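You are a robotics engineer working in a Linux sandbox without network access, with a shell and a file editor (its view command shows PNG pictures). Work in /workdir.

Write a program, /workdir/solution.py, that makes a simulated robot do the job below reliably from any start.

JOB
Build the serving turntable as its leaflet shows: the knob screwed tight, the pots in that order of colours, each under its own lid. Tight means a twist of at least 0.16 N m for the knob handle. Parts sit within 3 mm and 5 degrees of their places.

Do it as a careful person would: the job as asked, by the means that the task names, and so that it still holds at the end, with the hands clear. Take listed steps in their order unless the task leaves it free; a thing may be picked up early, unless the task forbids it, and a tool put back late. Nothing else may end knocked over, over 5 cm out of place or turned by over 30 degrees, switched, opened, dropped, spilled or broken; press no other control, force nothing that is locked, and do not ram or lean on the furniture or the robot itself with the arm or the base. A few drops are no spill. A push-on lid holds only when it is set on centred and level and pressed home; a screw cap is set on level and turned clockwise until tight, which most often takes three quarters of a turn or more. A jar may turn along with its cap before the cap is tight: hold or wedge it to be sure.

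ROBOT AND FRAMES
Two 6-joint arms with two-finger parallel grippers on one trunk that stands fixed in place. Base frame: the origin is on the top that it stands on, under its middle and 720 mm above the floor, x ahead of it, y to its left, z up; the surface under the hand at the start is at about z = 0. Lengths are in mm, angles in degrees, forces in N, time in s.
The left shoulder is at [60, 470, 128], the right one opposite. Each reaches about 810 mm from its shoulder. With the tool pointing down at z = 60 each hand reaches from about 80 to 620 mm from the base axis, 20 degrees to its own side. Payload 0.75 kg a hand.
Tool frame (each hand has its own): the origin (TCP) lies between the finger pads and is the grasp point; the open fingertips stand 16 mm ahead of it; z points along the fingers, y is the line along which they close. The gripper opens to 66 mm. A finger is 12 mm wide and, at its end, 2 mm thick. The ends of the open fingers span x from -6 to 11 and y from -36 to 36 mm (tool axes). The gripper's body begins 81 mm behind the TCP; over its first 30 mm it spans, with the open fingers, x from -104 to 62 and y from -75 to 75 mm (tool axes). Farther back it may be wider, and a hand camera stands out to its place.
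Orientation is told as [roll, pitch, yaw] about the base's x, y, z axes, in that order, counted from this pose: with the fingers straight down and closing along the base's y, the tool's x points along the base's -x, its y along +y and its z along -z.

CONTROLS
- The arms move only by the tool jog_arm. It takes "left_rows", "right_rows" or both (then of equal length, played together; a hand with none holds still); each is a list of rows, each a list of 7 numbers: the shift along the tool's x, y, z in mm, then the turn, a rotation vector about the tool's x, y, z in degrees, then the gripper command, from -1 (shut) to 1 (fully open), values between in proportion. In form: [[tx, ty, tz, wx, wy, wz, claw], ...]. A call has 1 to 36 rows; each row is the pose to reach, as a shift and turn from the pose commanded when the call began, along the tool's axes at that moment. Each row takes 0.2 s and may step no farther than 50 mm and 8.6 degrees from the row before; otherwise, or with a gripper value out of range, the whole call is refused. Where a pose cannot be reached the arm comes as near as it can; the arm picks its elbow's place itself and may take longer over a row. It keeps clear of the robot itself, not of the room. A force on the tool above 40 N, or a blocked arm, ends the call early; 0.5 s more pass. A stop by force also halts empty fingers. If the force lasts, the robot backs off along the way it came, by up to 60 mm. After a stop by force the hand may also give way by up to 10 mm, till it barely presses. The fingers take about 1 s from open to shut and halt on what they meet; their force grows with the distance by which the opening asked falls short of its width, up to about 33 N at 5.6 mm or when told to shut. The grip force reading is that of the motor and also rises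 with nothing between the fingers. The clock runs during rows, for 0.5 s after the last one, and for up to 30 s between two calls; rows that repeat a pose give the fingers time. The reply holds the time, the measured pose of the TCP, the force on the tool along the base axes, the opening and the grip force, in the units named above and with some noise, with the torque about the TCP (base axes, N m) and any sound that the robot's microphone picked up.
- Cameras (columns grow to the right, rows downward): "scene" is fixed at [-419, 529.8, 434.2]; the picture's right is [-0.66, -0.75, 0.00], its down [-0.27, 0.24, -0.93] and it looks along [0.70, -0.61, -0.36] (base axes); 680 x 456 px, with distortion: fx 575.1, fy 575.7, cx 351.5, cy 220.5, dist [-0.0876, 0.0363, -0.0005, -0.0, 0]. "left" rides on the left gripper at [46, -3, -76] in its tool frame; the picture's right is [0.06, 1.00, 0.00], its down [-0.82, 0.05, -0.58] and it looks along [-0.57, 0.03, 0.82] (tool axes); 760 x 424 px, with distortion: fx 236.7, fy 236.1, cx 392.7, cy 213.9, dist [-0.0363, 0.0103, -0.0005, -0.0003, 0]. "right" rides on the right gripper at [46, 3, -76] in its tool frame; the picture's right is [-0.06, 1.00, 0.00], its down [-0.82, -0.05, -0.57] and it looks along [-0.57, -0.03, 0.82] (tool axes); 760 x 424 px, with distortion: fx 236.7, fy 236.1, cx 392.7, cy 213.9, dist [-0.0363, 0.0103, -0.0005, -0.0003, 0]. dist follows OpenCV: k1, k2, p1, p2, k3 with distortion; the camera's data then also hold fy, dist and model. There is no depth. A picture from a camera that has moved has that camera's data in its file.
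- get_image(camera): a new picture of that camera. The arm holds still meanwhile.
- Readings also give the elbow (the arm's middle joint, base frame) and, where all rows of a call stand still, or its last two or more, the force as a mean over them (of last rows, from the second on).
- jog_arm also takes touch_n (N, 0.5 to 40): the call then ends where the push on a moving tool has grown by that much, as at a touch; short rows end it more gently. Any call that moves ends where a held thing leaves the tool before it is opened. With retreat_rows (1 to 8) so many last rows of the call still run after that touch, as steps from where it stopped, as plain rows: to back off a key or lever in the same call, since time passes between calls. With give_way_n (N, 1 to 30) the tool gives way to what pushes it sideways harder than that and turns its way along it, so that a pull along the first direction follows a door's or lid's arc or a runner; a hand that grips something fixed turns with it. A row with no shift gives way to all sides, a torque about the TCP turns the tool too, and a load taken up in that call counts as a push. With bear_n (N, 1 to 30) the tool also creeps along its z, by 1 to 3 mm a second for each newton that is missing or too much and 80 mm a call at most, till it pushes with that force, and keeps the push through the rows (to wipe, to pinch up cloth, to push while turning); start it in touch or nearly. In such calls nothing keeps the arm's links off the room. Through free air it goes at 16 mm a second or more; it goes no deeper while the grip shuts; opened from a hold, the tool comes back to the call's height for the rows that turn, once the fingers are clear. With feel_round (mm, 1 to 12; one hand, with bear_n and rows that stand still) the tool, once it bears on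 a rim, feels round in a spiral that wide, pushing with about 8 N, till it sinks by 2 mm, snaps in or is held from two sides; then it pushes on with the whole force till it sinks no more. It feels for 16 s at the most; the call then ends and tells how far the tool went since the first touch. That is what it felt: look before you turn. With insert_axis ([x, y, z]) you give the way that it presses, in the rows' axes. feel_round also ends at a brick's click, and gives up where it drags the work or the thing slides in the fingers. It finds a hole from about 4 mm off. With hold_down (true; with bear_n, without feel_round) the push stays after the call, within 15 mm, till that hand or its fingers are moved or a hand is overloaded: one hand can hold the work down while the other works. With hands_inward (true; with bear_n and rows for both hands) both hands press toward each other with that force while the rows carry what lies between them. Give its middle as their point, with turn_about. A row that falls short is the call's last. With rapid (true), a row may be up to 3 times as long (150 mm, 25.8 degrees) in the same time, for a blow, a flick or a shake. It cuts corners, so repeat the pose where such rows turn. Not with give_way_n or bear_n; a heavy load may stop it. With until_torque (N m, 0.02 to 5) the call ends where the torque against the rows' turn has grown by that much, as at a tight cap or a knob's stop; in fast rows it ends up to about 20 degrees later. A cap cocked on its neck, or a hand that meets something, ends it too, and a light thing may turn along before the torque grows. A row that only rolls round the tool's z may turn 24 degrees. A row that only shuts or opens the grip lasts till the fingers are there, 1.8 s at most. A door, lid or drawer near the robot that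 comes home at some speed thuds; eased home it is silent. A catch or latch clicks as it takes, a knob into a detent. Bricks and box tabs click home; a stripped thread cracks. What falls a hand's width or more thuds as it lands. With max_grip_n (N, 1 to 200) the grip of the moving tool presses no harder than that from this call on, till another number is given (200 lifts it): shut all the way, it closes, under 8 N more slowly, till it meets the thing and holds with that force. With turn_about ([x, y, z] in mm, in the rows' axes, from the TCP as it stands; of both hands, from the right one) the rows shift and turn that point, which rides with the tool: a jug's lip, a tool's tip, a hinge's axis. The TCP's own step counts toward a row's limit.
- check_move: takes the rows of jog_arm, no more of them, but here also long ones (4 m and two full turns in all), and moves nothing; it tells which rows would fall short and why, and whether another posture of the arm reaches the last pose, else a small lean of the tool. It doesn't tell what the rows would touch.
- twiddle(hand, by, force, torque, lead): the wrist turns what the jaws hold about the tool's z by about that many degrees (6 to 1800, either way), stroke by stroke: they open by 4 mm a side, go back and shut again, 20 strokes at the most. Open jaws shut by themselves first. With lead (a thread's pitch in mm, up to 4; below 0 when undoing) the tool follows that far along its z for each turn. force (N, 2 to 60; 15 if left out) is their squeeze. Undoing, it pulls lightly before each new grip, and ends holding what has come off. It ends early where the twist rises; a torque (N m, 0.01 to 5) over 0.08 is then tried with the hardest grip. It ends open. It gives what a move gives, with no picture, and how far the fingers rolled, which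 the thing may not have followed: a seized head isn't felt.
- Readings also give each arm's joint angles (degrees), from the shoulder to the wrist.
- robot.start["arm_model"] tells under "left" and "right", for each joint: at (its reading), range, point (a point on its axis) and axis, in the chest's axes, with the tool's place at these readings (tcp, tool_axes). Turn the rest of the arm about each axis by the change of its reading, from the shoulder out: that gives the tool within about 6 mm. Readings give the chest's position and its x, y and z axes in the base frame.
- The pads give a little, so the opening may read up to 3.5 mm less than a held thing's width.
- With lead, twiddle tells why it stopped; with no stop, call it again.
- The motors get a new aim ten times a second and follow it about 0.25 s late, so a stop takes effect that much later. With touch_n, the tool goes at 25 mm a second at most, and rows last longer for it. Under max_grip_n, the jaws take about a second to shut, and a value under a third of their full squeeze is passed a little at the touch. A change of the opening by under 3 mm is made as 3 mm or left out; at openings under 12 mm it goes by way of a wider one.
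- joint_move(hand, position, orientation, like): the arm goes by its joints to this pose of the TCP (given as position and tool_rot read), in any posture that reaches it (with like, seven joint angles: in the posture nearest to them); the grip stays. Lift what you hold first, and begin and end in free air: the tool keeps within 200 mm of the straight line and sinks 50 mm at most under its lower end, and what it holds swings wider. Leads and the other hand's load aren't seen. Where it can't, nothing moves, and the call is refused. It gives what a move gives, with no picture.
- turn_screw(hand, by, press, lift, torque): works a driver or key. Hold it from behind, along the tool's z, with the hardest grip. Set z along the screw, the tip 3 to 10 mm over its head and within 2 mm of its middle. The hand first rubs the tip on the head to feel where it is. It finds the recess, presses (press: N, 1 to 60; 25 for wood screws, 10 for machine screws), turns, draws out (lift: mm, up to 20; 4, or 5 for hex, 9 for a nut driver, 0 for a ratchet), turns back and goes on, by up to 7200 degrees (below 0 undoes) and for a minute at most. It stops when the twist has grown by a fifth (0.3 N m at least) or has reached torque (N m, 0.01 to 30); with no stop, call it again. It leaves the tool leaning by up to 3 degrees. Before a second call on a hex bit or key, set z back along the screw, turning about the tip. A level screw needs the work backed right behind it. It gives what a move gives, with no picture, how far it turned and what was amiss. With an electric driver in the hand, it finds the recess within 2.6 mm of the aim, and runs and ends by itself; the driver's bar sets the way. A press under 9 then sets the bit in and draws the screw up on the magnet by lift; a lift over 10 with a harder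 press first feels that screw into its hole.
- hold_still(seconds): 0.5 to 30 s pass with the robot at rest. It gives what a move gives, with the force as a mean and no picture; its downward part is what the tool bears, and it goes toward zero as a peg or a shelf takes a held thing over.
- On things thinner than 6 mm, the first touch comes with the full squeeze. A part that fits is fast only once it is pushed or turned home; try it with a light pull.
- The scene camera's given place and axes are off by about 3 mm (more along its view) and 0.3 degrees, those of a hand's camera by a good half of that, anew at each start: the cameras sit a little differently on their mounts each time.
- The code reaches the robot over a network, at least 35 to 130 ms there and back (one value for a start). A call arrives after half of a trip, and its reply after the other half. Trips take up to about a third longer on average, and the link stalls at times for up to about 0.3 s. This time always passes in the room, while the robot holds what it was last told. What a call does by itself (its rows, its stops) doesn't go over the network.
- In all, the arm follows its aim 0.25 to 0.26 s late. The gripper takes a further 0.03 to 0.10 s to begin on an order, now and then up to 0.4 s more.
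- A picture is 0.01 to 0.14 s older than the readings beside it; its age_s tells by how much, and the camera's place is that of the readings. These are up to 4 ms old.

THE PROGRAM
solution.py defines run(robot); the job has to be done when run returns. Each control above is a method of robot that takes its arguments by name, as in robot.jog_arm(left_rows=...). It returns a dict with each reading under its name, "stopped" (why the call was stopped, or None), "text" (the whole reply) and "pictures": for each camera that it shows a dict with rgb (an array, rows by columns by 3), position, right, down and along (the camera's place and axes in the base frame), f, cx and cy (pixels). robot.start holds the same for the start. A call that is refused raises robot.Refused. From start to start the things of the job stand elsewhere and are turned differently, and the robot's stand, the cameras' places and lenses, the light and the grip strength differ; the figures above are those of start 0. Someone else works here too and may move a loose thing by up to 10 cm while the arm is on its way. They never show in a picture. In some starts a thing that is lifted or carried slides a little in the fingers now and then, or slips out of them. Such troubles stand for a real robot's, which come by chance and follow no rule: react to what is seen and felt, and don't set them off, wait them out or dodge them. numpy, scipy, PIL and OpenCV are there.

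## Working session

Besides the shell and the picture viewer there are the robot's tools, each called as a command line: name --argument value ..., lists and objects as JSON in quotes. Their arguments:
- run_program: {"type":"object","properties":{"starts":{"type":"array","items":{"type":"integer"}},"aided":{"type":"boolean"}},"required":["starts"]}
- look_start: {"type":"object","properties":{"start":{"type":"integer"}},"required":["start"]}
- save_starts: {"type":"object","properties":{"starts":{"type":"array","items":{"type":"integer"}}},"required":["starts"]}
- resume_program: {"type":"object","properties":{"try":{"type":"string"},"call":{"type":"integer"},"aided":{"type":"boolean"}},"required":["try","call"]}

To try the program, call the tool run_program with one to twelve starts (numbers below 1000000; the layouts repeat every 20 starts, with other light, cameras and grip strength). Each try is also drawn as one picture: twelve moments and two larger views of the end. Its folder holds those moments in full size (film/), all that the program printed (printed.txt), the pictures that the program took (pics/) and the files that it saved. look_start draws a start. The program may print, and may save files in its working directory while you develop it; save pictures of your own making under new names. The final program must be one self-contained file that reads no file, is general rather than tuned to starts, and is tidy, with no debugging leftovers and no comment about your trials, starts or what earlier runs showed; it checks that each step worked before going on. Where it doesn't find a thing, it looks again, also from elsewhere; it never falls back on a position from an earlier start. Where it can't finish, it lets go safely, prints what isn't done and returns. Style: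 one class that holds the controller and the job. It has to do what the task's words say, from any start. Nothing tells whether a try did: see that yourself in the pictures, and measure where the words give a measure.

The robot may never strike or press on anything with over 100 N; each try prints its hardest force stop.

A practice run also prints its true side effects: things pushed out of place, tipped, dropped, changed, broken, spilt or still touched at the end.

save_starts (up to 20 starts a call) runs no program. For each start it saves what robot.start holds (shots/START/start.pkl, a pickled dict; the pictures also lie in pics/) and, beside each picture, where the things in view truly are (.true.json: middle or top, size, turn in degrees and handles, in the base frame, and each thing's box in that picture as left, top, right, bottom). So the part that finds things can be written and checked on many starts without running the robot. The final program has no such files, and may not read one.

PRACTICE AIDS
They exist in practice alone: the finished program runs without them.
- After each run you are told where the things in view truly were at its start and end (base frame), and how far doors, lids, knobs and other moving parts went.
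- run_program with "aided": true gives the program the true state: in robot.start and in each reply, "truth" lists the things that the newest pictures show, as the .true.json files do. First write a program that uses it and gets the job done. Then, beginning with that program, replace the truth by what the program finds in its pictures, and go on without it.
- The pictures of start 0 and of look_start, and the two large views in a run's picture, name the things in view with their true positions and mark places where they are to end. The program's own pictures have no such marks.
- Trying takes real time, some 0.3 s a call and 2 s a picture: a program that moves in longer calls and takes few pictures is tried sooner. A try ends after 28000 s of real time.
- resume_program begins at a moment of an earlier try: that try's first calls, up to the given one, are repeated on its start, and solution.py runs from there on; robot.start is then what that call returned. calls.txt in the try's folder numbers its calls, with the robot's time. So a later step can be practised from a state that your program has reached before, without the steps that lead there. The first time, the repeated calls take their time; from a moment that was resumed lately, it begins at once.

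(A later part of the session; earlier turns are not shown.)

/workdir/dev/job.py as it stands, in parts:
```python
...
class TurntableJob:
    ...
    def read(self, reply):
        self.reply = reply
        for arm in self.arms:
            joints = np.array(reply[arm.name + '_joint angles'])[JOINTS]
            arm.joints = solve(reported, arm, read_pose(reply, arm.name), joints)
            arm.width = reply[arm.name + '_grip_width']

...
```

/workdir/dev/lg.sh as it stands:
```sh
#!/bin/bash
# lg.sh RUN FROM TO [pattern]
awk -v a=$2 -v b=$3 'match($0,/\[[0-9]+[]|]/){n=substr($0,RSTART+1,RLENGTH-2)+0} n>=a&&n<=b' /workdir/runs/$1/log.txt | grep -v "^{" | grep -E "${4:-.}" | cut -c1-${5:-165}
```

run_program --starts '[2006,2007,2008,2009]'

```text
start 2006: the program ran to its end; ended at 935 s after 649 calls; force stops 0; side effects: none; picture: runs/043_start2006/film.png
truly, at the start (base frame, mm): turntable base middle [331.0, -21.0, 50.0], turned -93.0 degrees; steel ball middle [135.0, 362.0, 21.0], turned -103.0 degrees; steel ball middle [123.0, 312.0, 21.0], turned -103.0 degrees; steel ball middle [112.0, 261.0, 21.0], turned -103.0 degrees; steel ball middle [100.0, 210.0, 21.0], turned -103.0 degrees; steel ball middle [89.0, 160.0, 21.0], turned -103.0 degrees; steel ball middle [77.0, 109.0, 21.0], turned -103.0 degrees; platter middle [345.0, 291.0, 22.0], turned -101.0 degrees; relish pot middle [415.0, -185.0, 21.0], turned -95.0 degrees; pot lid middle [95.0, -317.0, 16.0], turned -106.0 degrees; relish pot middle [493.0, -172.0, 21.0], turned -88.0 degrees; pot lid middle [118.0, -140.0, 16.0], turned -77.0 degrees; relish pot middle [297.0, -178.0, 21.0], turned -99.0 degrees; pot lid middle [225.0, -376.0, 16.0], turned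 -81.0 degrees; relish pot middle [527.0, -271.0, 21.0], turned -98.0 degrees; pot lid middle [209.0, -284.0, 16.0], turned -107.0 degrees
truly, at the end (base frame, mm): turntable base middle [328.0, -26.0, 50.0], turned -95.0 degrees; platter middle [328.0, -26.0, 64.0], turned -132.0 degrees; relish pot middle [396.0, 13.0, 73.0], turned -96.0 degrees; pot lid middle [396.0, 14.0, 102.0], turned 144.0 degrees; relish pot middle [314.0, 50.0, 73.0], turned 146.0 degrees; pot lid middle [314.0, 50.0, 102.0], turned 141.0 degrees; relish pot middle [254.0, -17.0, 73.0], turned -137.0 degrees; pot lid middle [254.0, -17.0, 102.0], turned 179.0 degrees; relish pot middle [297.0, -96.0, 73.0], turned -57.0 degrees; pot lid middle [297.0, -96.0, 102.0], turned -69.0 degrees; relish pot middle [386.0, -77.0, 73.0], turned -43.0 degrees; pot lid middle [386.0, -78.0, 102.0], turned -97.0 degrees; knob handle middle [328.0, -26.0, 114.0], turned -167.0 degrees; rosette middle [220.0, 530.0, 8.0], turned -90.0 degrees; ceiling beam middle [320.0, 591.0, 15.0], turned 0.0 degrees; ball block middle [108.0, 235.0, 8.0], turned -102.0 degrees
  [194] jog_arm STOP ar as the arm can: row 8 (row 8: the arm would meet the robot's body; short by 4.0 mm and 0.0 degrees) right_p
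[195] Setback: the hand did not get round the ball
[542] Setback: the white lid is not where it was
  [614] jog_arm STOP stopped in row 6 (right hand): the held thing left the tool; the commanded pose is now the measured one
[615] Setback: the green lid has slipped out
The turntable is built.

start 2007: the program ran to its end; ended at 776 s after 527 calls; force stops 0; side effects: none; picture: runs/043_start2007/film.png
truly, at the start (base frame, mm): turntable base middle [345.0, 4.0, 50.0], turned -80.0 degrees; steel ball middle [92.0, 324.0, 21.0], turned -75.0 degrees; steel ball middle [105.0, 274.0, 21.0], turned -75.0 degrees; steel ball middle [119.0, 224.0, 21.0], turned -75.0 degrees; steel ball middle [133.0, 174.0, 21.0], turned -75.0 degrees; steel ball middle [147.0, 124.0, 21.0], turned -75.0 degrees; steel ball middle [161.0, 74.0, 21.0], turned -75.0 degrees; platter middle [333.0, 270.0, 22.0], turned -95.0 degrees; relish pot middle [401.0, -177.0, 21.0], turned -84.0 degrees; pot lid middle [142.0, -361.0, 16.0], turned -94.0 degrees; relish pot middle [527.0, -144.0, 21.0], turned -88.0 degrees; pot lid middle [123.0, -46.0, 16.0], turned -114.0 degrees; relish pot middle [303.0, -159.0, 21.0], turned -96.0 degrees; pot lid middle [237.0, -365.0, 16.0], turned -57.0 degrees; relish pot middle [516.0, -251.0, 21.0], turned -124.0 degrees; pot lid middle [142.0, -168.0, 16.0], turned -128.0 degrees
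truly, at the end (base frame, mm): turntable base middle [328.0, -12.0, 50.0], turned -75.0 degrees; platter middle [327.0, -12.0, 64.0], turned -141.0 degrees; relish pot middle [401.0, 16.0, 73.0], turned 8.0 degrees; pot lid middle [402.0, 16.0, 102.0], turned 42.0 degrees; relish pot middle [324.0, 66.0, 73.0], turned 29.0 degrees; pot lid middle [324.0, 66.0, 102.0], turned -1.0 degrees; relish pot middle [254.0, 10.0, 73.0], turned -140.0 degrees; pot lid middle [254.0, 10.0, 102.0], turned -20.0 degrees; relish pot middle [286.0, -74.0, 73.0], turned -124.0 degrees; pot lid middle [287.0, -74.0, 102.0], turned -143.0 degrees; relish pot middle [376.0, -70.0, 73.0], turned 6.0 degrees; pot lid middle [377.0, -70.0, 102.0], turned 84.0 degrees; knob handle middle [328.0, -12.0, 114.0], turned -163.0 degrees; rosette middle [220.0, 530.0, 8.0], turned -90.0 degrees; ceiling beam middle [320.0, 591.0, 15.0], turned 0.0 degrees; ball block middle [120.0, 197.0, 8.0], turned -72.0 degrees
The turntable is built.

start 2008: the program ran to its end; ended at 877 s after 581 calls; force stops 0; side effects: none; picture: runs/043_start2008/film.png
truly, at the start (base frame, mm): turntable base middle [305.0, -5.0, 50.0], turned -77.0 degrees; steel ball middle [194.0, 442.0, 21.0], turned -92.0 degrees; steel ball middle [192.0, 390.0, 21.0], turned -92.0 degrees; steel ball middle [188.0, 286.0, 21.0], turned -92.0 degrees; steel ball middle [186.0, 234.0, 21.0], turned -92.0 degrees; steel ball middle [184.0, 182.0, 21.0], turned -92.0 degrees; platter middle [357.0, 284.0, 22.0], turned -92.0 degrees; relish pot middle [412.0, -176.0, 21.0], turned -88.0 degrees; pot lid middle [93.0, -288.0, 16.0], turned -110.0 degrees; relish pot middle [523.0, -180.0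, 21.0], turned -84.0 degrees; pot lid middle [241.0, -186.0, 16.0], turned -87.0 degrees; relish pot middle [325.0, -181.0, 21.0], turned -85.0 degrees; pot lid middle [284.0, -372.0, 16.0], turned -91.0 degrees; relish pot middle [605.0, -177.0, 21.0], turned -103.0 degrees; pot lid middle [222.0, -280.0, 16.0], turned -66.0 degrees; relish pot middle [436.0, -256.0, 21.0], turned -96.0 degrees
truly, at the end (base frame, mm): turntable base middle [301.0, -8.0, 50.0], turned -76.0 degrees; platter middle [300.0, -8.0, 64.0], turned -131.0 degrees; relish pot middle [367.0, 34.0, 73.0], turned 172.0 degrees; pot lid middle [367.0, 35.0, 102.0], turned 110.0 degrees; relish pot middle [284.0, 68.0, 73.0], turned -167.0 degrees; pot lid middle [284.0, 67.0, 102.0], turned 145.0 degrees; relish pot middle [225.0, 0.0, 73.0], turned -113.0 degrees; pot lid middle [225.0, 1.0, 102.0], turned 163.0 degrees; relish pot middle [271.0, -78.0, 73.0], turned -76.0 degrees; pot lid middle [272.0, -79.0, 102.0], turned -53.0 degrees; relish pot middle [360.0, -58.0, 73.0], turned -131.0 degrees; pot lid middle [360.0, -58.0, 102.0], turned -91.0 degrees; knob handle middle [301.0, -8.0, 114.0], turned 58.0 degrees; ball block middle [189.0, 314.0, 8.0], turned -92.0 degrees; rosette middle [280.0, 530.0, 8.0], turned -90.0 degrees; rosette middle [220.0, 530.0, 8.0], turned -90.0 degrees
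  [225] jog_arm STOP stopped in row 9 (right hand): the held thing left the tool; the commanded pose is now the measured one
  [225] SOUND ['heard: thud']
[226] Setback: the knob has slipped out
  [447] jog_arm STOP stopped in row 9 (right hand): the held thing left the tool; the commanded pose is now the measured one
  [447] SOUND ['heard: thud']
[448] Setback: the white pot has slipped out
The turntable is built.

start 2009: the program ran to its end; ended at 739 s after 527 calls; force stops 0; side effects: none; picture: runs/043_start2009/film.png
truly, at the start (base frame, mm): turntable base middle [275.0, -95.0, 50.0], turned -86.0 degrees; steel ball middle [158.0, 340.0, 21.0], turned -82.0 degrees; steel ball middle [165.0, 289.0, 21.0], turned -82.0 degrees; steel ball middle [171.0, 237.0, 21.0], turned -82.0 degrees; steel ball middle [178.0, 186.0, 21.0], turned -82.0 degrees; steel ball middle [185.0, 134.0, 21.0], turned -82.0 degrees; steel ball middle [192.0, 83.0, 21.0], turned -82.0 degrees; platter middle [350.0, 177.0, 22.0], turned -87.0 degrees; relish pot middle [407.0, -253.0, 21.0], turned -90.0 degrees; pot lid middle [196.0, -445.0, 16.0], turned -101.0 degrees; relish pot middle [436.0, -154.0, 21.0], turned -78.0 degrees; pot lid middle [162.0, -263.0, 16.0], turned -67.0 degrees; relish pot middle [323.0, -274.0, 21.0], turned -92.0 degrees; pot lid middle [291.0, -442.0, 16.0], turned -58.0 degrees; relish pot middle [489.0, -342.0, 21.0], turned -84.0 degrees; pot lid middle [161.0, -356.0, 16.0], turned -93.0 degrees
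truly, at the end (base frame, mm): turntable base middle [275.0, -95.0, 50.0], turned -87.0 degrees; platter middle [275.0, -96.0, 64.0], turned -111.0 degrees; relish pot middle [324.0, -35.0, 73.0], turned -33.0 degrees; pot lid middle [324.0, -35.0, 102.0], turned -103.0 degrees; relish pot middle [234.0, -29.0, 73.0], turned -30.0 degrees; pot lid middle [234.0, -30.0, 102.0], turned -62.0 degrees; relish pot middle [200.0, -114.0, 73.0], turned -110.0 degrees; pot lid middle [199.0, -114.0, 102.0], turned 4.0 degrees; relish pot middle [271.0, -171.0, 73.0], turned -46.0 degrees; pot lid middle [271.0, -172.0, 102.0], turned -87.0 degrees; relish pot middle [348.0, -122.0, 73.0], turned -81.0 degrees; pot lid middle [348.0, -123.0, 102.0], turned -71.0 degrees; knob handle middle [275.0, -95.0, 114.0], turned -162.0 degrees; rosette middle [280.0, 430.0, 8.0], turned -90.0 degrees; rosette middle [220.0, 430.0, 8.0], turned -90.0 degrees; rosette middle [340.0, 430.0, 8.0], turned -90.0 degrees
The turntable is built.
```

```bash
cd /workdir/dev && python dg.py 043
```

```text
043_start2006 | 87:search 45 ; 194:STOP   [194] jog_arm STOP ar as t ; 195:!the hand did not get round the ball ; 542:!the white lid is not where it was ; 549:search 6 ; 614:STOP the held thing left the tool ; 615:!the green lid has slipped out ; 623:search 6
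   ins ['252:platter s1', '278:knob s1 FAIL', '286:knob s1'] refused 15 ['187', '199', '205']
   twist 0.05 0.02 0.05 0.08 0.03 0.1 0.04 -0.01* 0.32 0.32 0.23
   grip []
043_start2007 | 81:search 39
   ins [] refused 2 ['451']
   twist 0.07 0.05 0.04 0.01 0.07 0.05 -0.01 -0.06* 0.34 0.47 0.4
   grip ['442:blue lid[-0.3, 0.3, 3.2, 0.3, 0.0]', '462:white lid[1.8, 4.0, -2.7, -0.0, -0.2]']
043_start2008 | 84:search 42 ; 225:STOP the held thing left the tool ; [225] SOUND ['heard: thud'] ; 226:!the knob has slipped out ; 234:search 6 ; 447:STOP the held thing left the tool ; [447] SOUND ['heard: thud'] ; 448:!the white pot has slipped out ; 456:search 6
   ins ['267:knob s1'] refused 4 ['169']
   twist 0.07 0.03 0.07 0.06 0.04 0.02 0.03 -0.05* 0.33 0.48 0.4
   grip []
043_start2009 | 81:search 39
   ins [] refused 7 ['495', '501']
   twist 0.03 0.04 0.01 0.07 0.01 0.09 0.06 -0.07* 0.31 0.28 0.41
   grip []
```

View /workdir/runs/043_start2008/film.png

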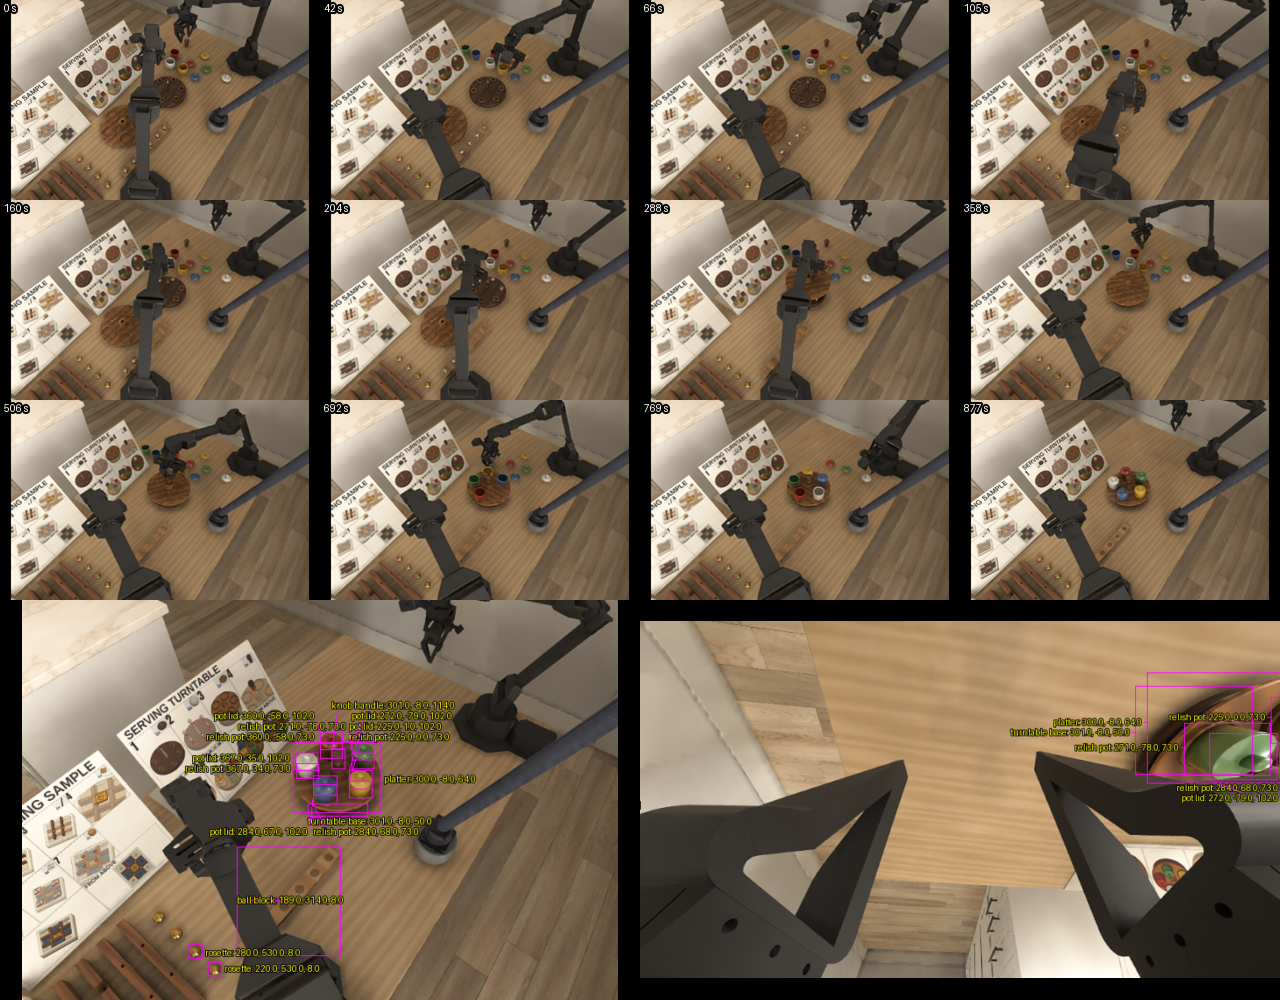

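```bash
cd /workdir/dev && ./lg.sh 043_start2008 214 240 '' 170; echo ......; ./lg.sh 043_start2008 436 458 '' 170
```

```text
[215|297s] look left [309.2  -2.4 115.1]
[215|297s]   see platter [308.1  -0.1  41.8] seen 1.24 sup 0.76 like 0.61 tilt 0.3 d=[-0.2  0.1 -0.2]
=== STEP 215 placed 7 real 257
[220|304s] look right [ 445.6 -376.5   82.6]
[220|304s]   see knob [ 439.4 -378.5   -0.1] seen 1.00 sup 0.77 like 0.71 tilt 0.2 d=[-1.  -1.  -0.1]
[220|304s]   see red pot [ 442.2 -248.8   -0.9] seen 0.27 sup 0.84 like 0.41 tilt 0.0 d=[ 0.2  0.1 -0.9]
[221|306s] shut on knob lean 0 j6 -2 in tool [3.4 0.3 0.3]
[222|308s]   width 30.5
  [225] jog_arm STOP stopped in row 9 (right hand): the held thing left the tool; the commanded pose is now the measured one
  [225] SOUND ['heard: thud']
[226|313s] SETBACK the knob has slipped out
=== STEP 228 placed 7 real 271
[231|318s] look right [ 422.2 -336.5  160.7]
[231|318s]   see platter none
[231|318s]   see red pot [ 442.  -250.3    0.2] seen 0.58 sup 0.83 like 0.58 tilt 0.1 d=[-0.2 -1.5  0.2]
[231|318s]   see green pot [ 610.2 -169.6   -0.6] seen 1.00 sup 0.68 like 0.67 tilt 0.1 d=[-0.8  0.2 -0.6]
[231|318s]   see yellow pot [ 329.8 -176.8   -0.3] seen 1.00 sup 0.95 like 0.70 tilt 0.2 d=[-0.8 -0.5 -0.3]
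[231|318s]   see blue pot [ 527.3 -173.6    0.4] seen 0.37 sup 0.78 like 0.71 tilt 0.1 d=[-0.6 -0.   0.4]
[231|318s]   see white pot [ 417.  -170.2   -0.1] seen 0.27 sup 0.84 like 0.69 tilt 0.0 d=[-0.5 -0.1 -0.1]
[231|318s]   see red lid none
[231|318s]   see green lid none
[231|318s]   see yellow lid none
[231|318s]   see blue lid none
[231|318s]   see white lid none
[231|318s]   FIND knob FALLEN [ 453.6 -339.2   -0.1] seen 1.00 sup 0.72 like 0.68 tilt 0.0
[234|321s] look right [ 452.7 -339.6  160.8]
[234|321s]   see platter none
[234|321s]   see red pot [ 442.3 -249.9    0.2] seen 0.64 sup 0.76 like 0.68 tilt 0.0 d=[0.4 0.4 0.2]
[234|321s]   see green pot [ 610.8 -169.9    0.1] seen 0.69 sup 0.65 like 0.67 tilt 0.1 d=[-0.2 -0.1  0.1]
[234|321s]   see yellow pot [ 329.9 -176.1   -0.6] seen 0.43 sup 0.90 like 0.65 tilt 0.1 d=[ 0.2  0.7 -0.6]
[234|321s]   see blue pot none
[234|321s]   see white pot [ 417.3 -170.4    0.7] seen 0.73 sup 0.94 like 0.80 tilt 0.0 d=[-0.2 -0.4  0.7]
[234|321s]   see red lid none
[234|321s]   see green lid none
[234|321s]   see yellow lid none
[234|321s]   see blue lid none
[234|321s]   see white lid none
[234|321s]   see knob FALLEN [ 453.5 -339.1    0. ] seen 1.00 sup 0.67 like 0.71 tilt 0.0 d=[-0.1  0.1  0. ]
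[234|321s] searched in 6 calls
order ('white', 'blue', 'yellow', 'green', 'red')
errors [ 0.1 -0.4  0.3 -2.5  0.3  0.  -0.3 -0.1  1.3  0.1  0.5 -0.1 -0.1 -0.   0.  -0.1  0.1  0. ] [-0.  -0.7 -0.1  2.  -2.   2.5  0.3  0.1 -0.5 -0.1  0.8 -0.1 -0.  -0.3 
[237|323s] look right [ 453.1 -339.9  160.9]
[237|323s]   see knob FALLEN [ 453.4 -339.4   -0. ] seen 1.00 sup 0.71 like 0.72 tilt 0.0 d=[-0.  -0.3 -0. ]
[240|329s] shut on knob lean 26 j6 -43 in tool [ 19.2  -0.2 -23.1]
......
[436|662s]     down at [264.5 -64.3  83.3] err [-0.1  0.3 -0.1] rot [ 0.  -0.1  0.2] w 54.7 F [-0.1, 2.1, 8.9] T [-0.16, 0.25, 0.06]
[436|662s]   inserted True
[439|666s] look right [264.7 -64.3 119.3]
[439|666s]   see platter [303.8  -2.   41.7] seen 0.59 sup 0.90 like 0.63 tilt 0.1 d=[-0.1  0.3 -0.3]
[439|666s]   see blue pot [262.6 -67.1  51.9] seen 0.94 sup 0.93 like 0.79 tilt 0.2 d=[-0.2  0.2 -0.1]
=== STEP 439 placed 12 real 617
[442|669s] look right [ 420.7 -167.3   71. ]
[442|669s]   see white pot [ 417.4 -169.6   -0.1] seen 1.00 sup 0.85 like 0.85 tilt 0.2 d=[-0.3 -0.  -0.1]
[442|669s]   see red lid none
[443|672s] shut on white pot lean 0 j6 -2 in tool [ 3.3  0.9 -1.1]
[444|674s]   width 54.7
  [447] jog_arm STOP stopped in row 9 (right hand): the held thing left the tool; the commanded pose is now the measured one
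  [447] SOUND ['heard: thud']
[448|679s] SETBACK the white pot has slipped out
=== STEP 450 placed 12 real 630
[453|684s] look right [ 414.6 -168.2  160.3]
[453|684s]   see platter none
[453|684s]   FIND white pot [ 413.9 -171.1    0.2] seen 1.00 sup 0.84 like 0.84 tilt 0.0
[453|684s]   see red lid none
[453|684s]   see green lid none
[453|684s]   see yellow lid none
[453|684s]   see blue lid none
[453|684s]   see white lid none
[456|686s] look right [ 413.6 -170.6  160.6]
[456|686s]   see platter none
[456|686s]   see white pot [ 414.  -171.2    0.2] seen 1.00 sup 0.84 like 0.85 tilt 0.1 d=[ 0.1 -0.1  0.2]
[456|686s]   see red lid none
[456|686s]   see green lid none
[456|686s]   see yellow lid none
[456|686s]   see blue lid none
[456|686s]   see white lid none
[456|686s] searched in 6 calls
order ('white', 'blue', 'yellow', 'green', 'red')
errors [ 0.1 -0.4  0.3 -2.5  0.3  0.  -0.3 -0.   1.3  0.1  0.5 -0.1 -0.1 -0.   0.  -0.1  0.1  0. ] [-0.  -0.6 -0.1  2.  -1.9  2.5  0.3  0.  -1.  -0.1  0.7 -0.1 -0.1 -0.4 
```

```bash
cd /workdir/dev && ./lg.sh 043_start2006 183 215 '' 170; echo ......; ./lg.sh 043_start2006 268 296 '' 190
```

```text
[183|248s] insert ball at [338.9  50.9  51.2] err [0.9 0.4 7.5] rot [ 0.   0.8 -0.1] w 18.5 F [-5.7, 8.9, -0.9] T [-0.14, -0.08, -0.03]
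[183|248s]   inserted True
[186|251s] look left [337.6  49.3  82.8]
[186|251s]   see base [331.2 -21.3   0.1] seen 0.47 sup 0.77 like 0.62 tilt 0.1 d=[-0.1 -0.2  0.1]
[186|251s]   see ball [336.7  54.   22. ] seen 1.00 sup 0.76 like 0.87 tilt 0.0 d=[1.  0.3 0. ]
=== STEP 186 placed 5 real 218
  [187] refused way row 21, 22, 23, 24, 25 (row 21: the arm would meet the robot's body; short by 9.0 mm and 0.0 degrees; no clear
  [188] refused way row 19, 20, 21, 22, 23, 24, 25 (row 19: the arm would meet the robot's body; short by 8.0 mm and 0.0 degrees; 
  [189] refused way row 19, 20, 21, 22, 23, 24, 25 (row 19: the arm would meet the robot's body; short by 16.0 mm and 0.0 degrees;
  [190] refused way row 20, 21, 22, 23, 24, 25 (row 20: the arm would meet the robot's body; short by 6.0 mm and 0.0 degrees; no c
[193|256s] look left [139.4 359.9  71.8]
[193|256s]   see ball [135.8 364.7  11. ] seen 1.00 sup 0.83 like 0.78 tilt 0.0 d=[-1.4  1.2  0. ]
  [194] jog_arm STOP ar as the arm can: row 8 (row 8: the arm would meet the robot's body; short by 4.0 mm and 0.0 degrees) right_p
[195|260s] SETBACK the hand did not get round the ball
=== STEP 196 placed 5 real 226
  [197] refused way row 13, 14, 15, 16, 17 (row 13: the arm would meet the robot's body; short by 20.0 mm and 0.0 degrees; no clea
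  [198] refused way row 12, 13, 14, 15, 16, 17, 18 (row 12: the arm would meet the robot's body; short by 17.0 mm and 0.0 degrees;
  [199] refused way row 10, 11 (row 10: the arm would meet the robot's body; short by 5.0 mm and 0.0 degrees; no clear posture rea
  [200] refused way row 5, 6, 7, 8, 9, 10, 11, 12 (row 5: the arm would meet the robot's body; short by 5.0 mm and 9.0 degrees; no
  [201] refused way row 4, 5, 6, 7, 8, 9, 10, 11, 12, 13 (row 4: the arm would meet the robot's body; short by 1.0 mm and 3.0 degr
  [202] refused way row 8, 9, 10, 11, 12 (row 8: the arm would meet the robot's body; short by 6.0 mm and 0.0 degrees; no clear po
  [203] refused way row 13, 14, 15, 16, 17, 18, 19 (row 13: the arm would meet the robot's body; short by 17.0 mm and 0.0 degrees;
  [204] refused way row 13, 14, 15, 16, 17, 18, 19 (row 13: the arm would meet the robot's body; short by 16.0 mm and 0.0 degrees;
  [205] refused way row 7 (row 7: the arm would meet the robot's body; short by 5.0 mm and 0.0 degrees; another posture of the arm
[208|265s] look left [137.2 360.   71.2]
[208|265s]   see ball [135.8 364.7  11. ] seen 1.00 sup 0.79 like 0.77 tilt 0.0 d=[-0.  0. -0.]
[214|273s] shut on ball lean 10 j6 -4 in tool [ 3.6  0.1 12.7]
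[215|274s]   width 18.5
......
[271|357s] look right [334.2 -25.7 163. ]
[271|357s]   see platter [330.8 -22.5  41.2] seen 0.97 sup 0.86 like 0.65 tilt 0.1 d=[-0.5  0.1 -0.8]
[278|365s] insert knob at [334.1 -24.6 152.4] err [-0.2 -0.1  5.9] rot [ 0.3  0.  -0.1] w 30.2 F [6.3, 11.1, 2.1] T [-0.12, 0.11, 0.02]
[279|366s]     down at [334.2 -24.7 146.6] err [-0.1 -0.1  0.1] rot [ 0.  -0.1 -0.1] w 30.2 F [7.3, 11.1, 2.5] T [-0.28, 0.21, 0.02]
[280|368s]     down at [334.2 -24.8 146.4] err [-0.1 -0.3 -0.1] rot [-0.6 -0.  -0.1] w 30.2 F [6.7, 11.8, 4.7] T [-0.31, 0.14, -0.05]
[281|375s]     spiral at [334.3 -25.2 146.2] err [-0.1 -0.7 -0.3] rot [-0.5  0.   0. ] w 30.5 F [-4.9, -8.2, -0.8] T [0.07, -0.02, 0.02]
[281|375s]   inserted False
[286|380s] insert knob at [332.9 -23.8 154.5] err [-0.4  0.1  8. ] rot [-0.3  0.  -0.1] w 30.5 F [-5.9, -9.4, -2.9] T [0.01, -0.07, -0.01]
[287|382s]     down at [333.3 -23.7 150.1] err [0.  0.2 3.6] rot [-0.6  0.1  0. ] w 30.5 F [-2.9, -2.0, 11.4] T [-0.02, -0.02, 0.03]
[288|389s]     spiral at [334.  -24.5 146.3] err [ 0.7 -0.6 -0.2] rot [-0.4 -0.3  0.1] w 30.5 F [-4.8, -10.4, 0.4] T [0.04, -0.04, 0.0]
[289|391s]     down at [334.3 -24.2 145.9] err [ 1.  -0.3 -0.6] rot [-0.6 -0.1 -0.2] w 30.5 F [-3.3, -6.8, 4.6] T [0.07, -0.13, -0.01]
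[289|391s]   inserted True
[290|391s] look right [334.2 -24.2 145.7]
[294|394s] look right [334.1 -24.5 177.9]
[294|394s]   see platter [330.7 -22.6  41.3] seen 1.29 sup 0.88 like 0.67 tilt 0.1 d=[-0.  -0.1 -0.7]
[294|394s]   thread 6.2
=== STEP 294 placed 8 real 366
```

```bash
cd /workdir/dev && python - <<'E'
import glob,re
for d in sorted(glob.glob('/workdir/runs/0[2-4]*')):
    try: L=open(d+'/log.txt').read().split('\n')
    except: continue
    if int(d[14:17])<26 or 37<=int(d[14:17])<=41: continue
    out=[];on=False
    for i,l in enumerate(L):
        if 'insert knob' in l: on=True; out.append('|')
        elif on and ('down at' in l or 'spiral at' in l):
            out.append(('s' if 'spiral' in l else 'd')+l.split('err [')[1].split(']')[0].split()[2])
        elif on and 'inserted' in l: on=False; out.append(l.split()[-1][0])
        elif '  thread' in l and out and out[-1] in 'TF': out.append('thr '+l.split()[-1])
    if out: print(d[14:],' '.join(out)[:230])
E
```

```text
026_start10 | d-1.4 T thr 6.4
026_start6 | d-0.9 T thr 4.4
026_start9 | d-2.1 T thr 4.4
027_start11 | d-2.3 T thr 6.0
027_start12 | d-1.2 T thr 4.8
027_start13 | d-2.1 T thr 6.4
027_start14 | d0.6 T
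028_start14 | d-0.5 T thr 6.3
029_start15 | d-0.9 T thr 5.4
029_start16 | d-1. T thr 5.7
029_start17 | d3.4 s3.4 s3.2 F | d3.6 s3.7 s2.9 F | d7.5 s7.1 s6.1 F | d3.7 s3.6 s-1.3 T thr 5.1
029_start18 | d-0.8 T thr 6.8
029_start31 | d3.3 s3.4 s-1.5 T thr 6.2
034_start2001 | d-1.5 T thr 5.9
034_start2003 | d-2.8 T thr 5.8
034_start2005 | d-3.2 T thr 5.9
034_start27 | d-2.7 T thr 6.3
036_start2002 | d-1.3 T thr 5.6
036_start2004 | d-0.4 T thr 5.2
042_start17 | d-1.5 d-1.6 T | d-0.3 d-0.3 s-0.8 T | d5.9 s-0.4 d-0.4 s-1.9 T | d3.8 s-0.5 d-0.5 T | d3. s-0.8 d-0.9 T | d3.3 s-0.8 d-0.9 T | d2.6 s-1.2 d-1.3 T | d6.1 s6.1 F | d6.1 s1.6 d1.5 s0.6 F | d5.1 s5.3 F | d5.2 s1.3 d1.2 s1.3 F | d5.2
043_start2006 | d0.1 d-0.1 s-0.3 F | d3.6 s-0.2 d-0.6 T thr 6.2
043_start2007 | d0.3 d-2.7 T thr 6.4
043_start2008 | d2.6 s-1.5 d-1.3 T thr 6.2
043_start2009 | d-1.2 d-1.1 T thr 7.5
```

```bash
cd /workdir/dev && cat parts/e_room.py
```

```text
# ---------------------------------------------------------------- room for the hand

# Cylinders (x, y, radius, top) that are always there: the table, the robot's pole and the arms' feet.
FIXTURES = [(0, 0, 5000, 0), (0, 0, 48, 70), (-10, 0, 32, 600), (60, 470, 62, 180), (60, -470, 62, 180)]
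LEANS = (0, 10, -10, 20, -20, 30, 40)
# How each kind is held: the height of the spot on its axis, where that spot lies between the pads, the width there,
# the opening with which it is taken and let go, how far the hand may lean, and how far it may sink, slide and tilt in
# the fingers. How it is set in: the height above its seat where it first can touch, how far above and beside that the
# seat is looked at, how the hand is rolled, how well it is aimed, and for each narrow place the height that is aimed at
# and the height below which it has passed.
GRASPS = {
    'ball': Record(height=10, pad=(3.7, 0, 11.5), width=20, opening=31, leans=LEANS, slack=None,
                   entry=2, hover=50, aside=0, roll=0, aim=1.2, stages=()),
    'platter': Record(height=31, pad=(4, 0, 0), width=38, opening=60, leans=LEANS, slack=(26, 1.5, 3),
                      entry=57, hover=30, aside=0, roll=0, aim=0.6, stages=((52, 55), (40, 42.5), (-2, 2.5))),
    'knob': Record(height=50, pad=(3.5, 0, 0), width=32, opening=48, leans=(0,), slack=None,
                   entry=3, hover=12, aside=0, roll=90, aim=0.5, stages=((-1.5, 1.8), (-4.5, -0.5))),
    'pot': Record(height=33, pad=(4, 0, 0), width=56, opening=66, leans=LEANS, slack=(22, 1.5, 0.6),
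                  entry=8, hover=25, aside=0, roll=0, aim=0.8, stages=((3, 5.5), (-2, 2.2))),
    'lid': Record(height=25, pad=(3.7, 0, 9), width=16, opening=36, leans=LEANS, slack=(12, 1.5, 0.6),
                  entry=7, hover=38, aside=62, roll=0, aim=0.6, stages=((3, 5.5), (-2, 2.0))),
}


def block(*spans):
    ticks = [np.linspace(low, high, int(np.ceil((high - low) / 13)) + 1) for low, high in spans]
    return np.stack(np.meshgrid(*ticks), -1).reshape(-1, 3)


def hand_points(opening):
    """Points that outline a hand: its rail, its camera, the housing opposite that, and its fingers."""
    parts = [block((-28, 28), (-75, 75), (-76, -76)), block((36, 62), (-12, 12), (-66, -66)),
             block((-106, -40), (-24, 24), (-95, -95)), block((-106, -106), (-24, 24), (-150, -110))]
    for z in np.linspace(TIP, -62, 7):
        rise = TIP - z
        finger = block((-2 - rise / 5, 9 + min(rise / 4, 8)), (opening / 2, opening / 2 + 2 + rise / 2), (z, z))
        parts += [finger, finger * (1, -1, 1)]
    return np.vstack(parts)


def gaps(points, things):
    """How far each point is from the nearest fixture or thing; all that lies behind the leaflet counts as solid."""
    nearest = np.full(points.shape[:-1], np.inf)
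    for x, y, radius, top in FIXTURES + [(*thing.pose[:2, 3], radius, thing.pose[2, 3] + top)
                                         for thing in things for radius, _, top in thing.shape.solids]:
        aside = np.hypot(points[..., 0] - x, points[..., 1] - y) - radius
        nearest = np.minimum(nearest, np.maximum(aside, points[..., 2] - top))
    for leaflet in (thing for thing in things if thing.kind == 'leaflet'):
        local = (points - spot(leaflet.pose)) @ LEAFLET_SLOPE[:3, :3] - LEAFLET_CORNERS[1]
        nearest = np.minimum(nearest, np.max([local[..., 0], local[..., 2], points[..., 2] - 265], 0) - 3)
    return nearest


def room(tools, opening, things):
    """How much room a hand has to spare at each pose, allowing more for its body than for its fingertips."""
    points = hand_points(opening)
    return (gaps(apply(tools, points), things) - 0.1 * (TIP - points[:, 2])).min(-1)


def grip_for(kind, lean):
    """Where a part is to lie in the frame of a hand that takes it leaning."""
    grasp = GRASPS[kind]
    tip_aside = 0.06 * lean if kind == 'ball' else 0.0
    return shift(*grasp.pad) @ shift(x=tip_aside) @ np.linalg.inv(shift(z=grasp.height) @ attitude(0, lean))


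def tool_for(point, heading, grip):
    """The pose of a hand that faces a heading and has the part in its grip standing level on a point."""
    hold = np.linalg.inv(grip)
    return shift(*point) @ turn(z=heading - heading_of(hold)) @ hold


def holds(arm, point, grip, opening, rise, things, tried=(), roll=0):
    """Costs and poses, the best first, of a hand that holds a part on a point and can rise from there."""
    turns = np.arange(-140, 141, 10)
    tools = np.array([tool_for(point, heading, grip) for heading in turns + bearing(point - arm.shoulder)])
    spare = REACH - np.maximum(stretch(arm, tools), stretch(arm, shift(z=rise) @ tools))
    turns, tools, spare = (column[spare > 0] for column in (turns, tools, spare))
    free, headings = room(tools, opening, things), turns + bearing(point - arm.shoulder)
    costs = ((np.abs(turns) - roll) / 60) ** 2 + np.maximum(8 - free, 0) ** 2 / 6 + np.maximum(15 - spare, 0) / 10
    costs += sum(np.abs(wrap(headings - heading)) < 25 for heading in tried)
    for index in np.argsort(costs):
        if free[index] > -3 and posture(arm, tools[index]) is not None:
            yield costs[index], tools[index]


def within_reach(arm, pose):
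    """A pose, drawn toward the shoulder as far as the arm's reach asks."""
    inward = polar(-2, bearing(spot(pose, WRIST) - arm.shoulder))
    for _ in range(150):
        if stretch(arm, pose) > REACH:
            pose = shift(*inward) @ pose
    return pose


def crossing(arm, start, end, pace):
    """Poses between two postures: the wrist goes straight, and the hand turns as the joints would turn it."""
    first, last = spot(actual(arm, start), WRIST), spot(actual(arm, end), WRIST)
    shares = eased(max(np.linalg.norm(last - first), 5 * np.abs(end - start).max()) / pace)[:, None]
    poses = actual(arm, start + shares * (end - start))
    poses[:, :3, 3] += first + shares * (last - first) - spot(poses, WRIST)
    return poses


def route(arm, goal, things):
    """The lowest way to a goal that leaves room for the hand and for a load that sinks in it: up, across and down."""
    start = actual(arm, arm.joints)
    load = np.zeros((0, 3))
    if arm.held:
        radius = arm.held.shape.solids[0][0]
        load = apply(arm.grip, np.vstack([circle(ring, -12, 12 + int(ring / 2)) for ring in range(radius, 0, -9)]))
    low, high = sorted([start[2, 3], goal[2, 3]])
    best, most = None, -np.inf
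    for level in np.append(low, np.arange(high, high + 160, 10)):
        corners = [within_reach(arm, shift(z=max(0, level - pose[2, 3])) @ pose) for pose in (start, goal)]
        ends = posture(arm, corners[0], -3), posture(arm, corners[1])
        if ends[0] is None or ends[1] is None:
            continue
        tools = crossing(arm, *ends, 8)
        free = min(room(tools, max(arm.width, arm.opening), things).min(),
                   gaps(apply(tools, load), things).min(initial=np.inf))
        if free > most + 1:
            most, best = free, [*line(start, corners[0], 25), *crossing(arm, *ends, 36), *line(corners[1], goal, 25)]
        if free > 10:
            break
    return best if most > -3 else None
```

```bash
cd /workdir/dev && grep -n "insert knob" -B8 -A14 /workdir/runs/027_start14/log.txt | cut -c1-190 | head -60; cat exp13.py; grep -n "swing\|slant" /workdir/runs/042_start17/printed.txt /workdir/runs/042_start17/log.txt | cut -c1-200 | head -30
```

```text
360-[234|313s] look right [ 404.6 -350.5   82.7]
361-[234|313s]   see knob [ 402.5 -352.2   -3.2] seen 1.00 sup 0.71 like 0.67 tilt 0.1 d=[ 1.6 -0.8 -3.2]
362-[234|313s]   see red pot [ 389.1 -277.    -1. ] seen 0.40 sup 0.73 like 0.55 tilt 0.0 d=[-0.4 -0.5 -1. ]
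363-[241|321s] shut on knob lean 0 j6 -1 in tool [ 3.9  0.1 -0.1]
364-[242|323s]   width 30.4
365-[246|329s] look right [342.4  -8.3 163.3]
366-[246|329s]   grip knob [ 0.2  0.  -2.8  0.   0.   0. ] sup 0.65 w 30.4
367-[246|329s]   see platter [340.7 -11.2  41.5] seen 0.95 sup 0.82 like 0.70 tilt 0.3 d=[-0.1  0.2 -0.5]
368:[253|337s] insert knob at [342.6  -7.7 154.5] err [0.1 0.3 5.8] rot [-0.   0.4  0.5] w 30.4 F [-1.6, -6.1, -2.1] T [0.05, -0.07, -0.01]
369-[254|338s]     down at [342.4  -7.6 149.3] err [-0.2  0.4  0.6] rot [-0.  -0.3  0.1] w 30.4 F [6.4, 9.5, 4.2] T [-0.2, 0.12, 0.03]
370-[254|338s]   inserted True
371-[258|342s] look right [342.1  -7.2 178.5]
372-[258|342s]   see platter [340.8 -11.3  41.3] seen 1.19 sup 0.83 like 0.69 tilt 0.3 d=[ 0.  -0.1 -0.7]
373-[261|344s] look right [336.  -19.9 205. ]
374-[261|344s]   see platter [340.7 -11.3  41.3] seen 1.43 sup 0.85 like 0.71 tilt 0.4 d=[-0.1  0.  -0.7]
375-[264|348s] look right [336.3 -17.4 201. ]
376-[264|348s]   see platter [341.1 -11.1  41.2] seen 1.40 sup 0.83 like 0.68 tilt 0.2 d=[ 0.4  0.2 -0.8]
377-[267|353s] look right [336.2 -18.  197.4]
378-[267|353s]   see platter [340.8 -11.6  41.1] seen 1.38 sup 0.79 like 0.72 tilt 0.2 d=[-0.2 -0.5 -0.9]
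379-[267|353s] SETBACK not in its seat: knob
380-=== STEP 268 placed 7 real 248
381-[271|358s] look right [319.3 -45.2 259.9]
382-[271|358s]   see platter [340.6 -11.7  41.4] seen 1.72 sup 0.86 like 0.74 tilt 0.5 d=[-0.2 -0.1 -0.6]
from lab import *
import lab
def run(robot,ck,plan):
    j=Lab.load(robot,ck); a=j.right; seat=shift(z=54)
    for x,y in plan:
        j.knob.tried=[]; j.take(a,j.knob,spot(j.platter.pose@seat))
        g=j.line_up(a,j.platter,seat); out=[]; n=j.robot.n; t=j.reply['clock']
        for step in (0, 1.2, -1.2, 2.4, -2.4):
            ok=j.insert(a,g@shift(x+step,y),[(0,4)]); out.append(between(g,actual(a,a.joints))[:3].round(1).tolist())
            if ok: break
        v=j.look(a); P=find_swing(v,j.knob)
        if P is not None: a.grip=np.linalg.inv(v.tool)@P
        both((x,y),'j6 %.0f'%a.joints[5],'slant',P is not None and round(slant(P),1),ok,j.robot.n-n,'calls %.0fs'%(j.reply['clock']-t),out)
        j.put_back(a); j.knob.sure=False; j.lead=spot(j.knob.pose); j.search()
        if j.knob.shape is SHAPES['fallen knob']: both('fell'); j.stand_up_knob(); j.knob.sure=False; j.search()
/workdir/runs/042_start17/printed.txt:1:(0, 0) j6 88 slant 1.0 True 9 calls 8s [[-0.5, -0.7, 1.6]]
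/workdir/runs/042_start17/printed.txt:2:(0, 0) j6 88 slant 0.4 True 5 calls 11s [[0.1, -1.2, 0.8]]
/workdir/runs/042_start17/printed.txt:3:(1.8, 0) j6 89 slant 0.5 True 11 calls 24s [[0.2, -2.5, 1.9]]
/workdir/runs/042_start17/printed.txt:4:(0, 2) j6 88 slant 0.7 True 5 calls 11s [[0.8, 2.3, 0.5]]
/workdir/runs/042_start17/printed.txt:5:(-1.8, 0) j6 88 slant 0.6 True 10 calls 16s [[-1.8, -2.9, 0.9]]
/workdir/runs/042_start17/printed.txt:6:(0, -2) j6 88 slant 0.9 True 5 calls 11s [[-0.2, -1.4, 0.9]]
/workdir/runs/042_start17/printed.txt:7:(1.5, 1.5) j6 89 slant 1.1 True 8 calls 14s [[0.9, 1.1, 1.3]]
/workdir/runs/042_start17/printed.txt:8:(-1.5, -1.5) j6 88 slant 1.0 False 33 calls 80s [[-1.3, -1.3, -6.1], [0.5, -0.5, -0.6], [-3.9, -2.3, -5.3], [0.5, -1.9, -1.3], [-4.1, -2.1, -5.3]]
/workdir/runs/042_start17/printed.txt:9:(7, 0) j6 89 slant 3.8 False 32 calls 65s [[4.6, 0.4, -6.0], [5.7, 0.2, -5.1], [3.6, -0.7, -3.2], [9.5, -1.1, -3.8], [6.0, 0.2, -4.1]]
/workdir/runs/042_start17/log.txt:14:(0, 0) j6 88 slant 1.0 True 9 calls 8s [[-0.5, -0.7, 1.6]]
/workdir/runs/042_start17/log.txt:46:(0, 0) j6 88 slant 0.4 True 5 calls 11s [[0.1, -1.2, 0.8]]
/workdir/runs/042_start17/log.txt:79:(1.8, 0) j6 89 slant 0.5 True 11 calls 24s [[0.2, -2.5, 1.9]]
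/workdir/runs/042_start17/log.txt:111:(0, 2) j6 88 slant 0.7 True 5 calls 11s [[0.8, 2.3, 0.5]]
/workdir/runs/042_start17/log.txt:143:(-1.8, 0) j6 88 slant 0.6 True 10 calls 16s [[-1.8, -2.9, 0.9]]
/workdir/runs/042_start17/log.txt:175:(0, -2) j6 88 slant 0.9 True 5 calls 11s [[-0.2, -1.4, 0.9]]
/workdir/runs/042_start17/log.txt:207:(1.5, 1.5) j6 89 slant 1.1 True 8 calls 14s [[0.9, 1.1, 1.3]]
/workdir/runs/042_start17/log.txt:258:(-1.5, -1.5) j6 88 slant 1.0 False 33 calls 80s [[-1.3, -1.3, -6.1], [0.5, -0.5, -0.6], [-3.9, -2.3, -5.3], [0.5, -1.9, -1.3], [-4.1, -2.1, -5.3]]
/workdir/runs/042_start17/log.txt:305:(7, 0) j6 89 slant 3.8 False 32 calls 65s [[4.6, 0.4, -6.0], [5.7, 0.2, -5.1], [3.6, -0.7, -3.2], [9.5, -1.1, -3.8], [6.0, 0.2, -4.1]]
```

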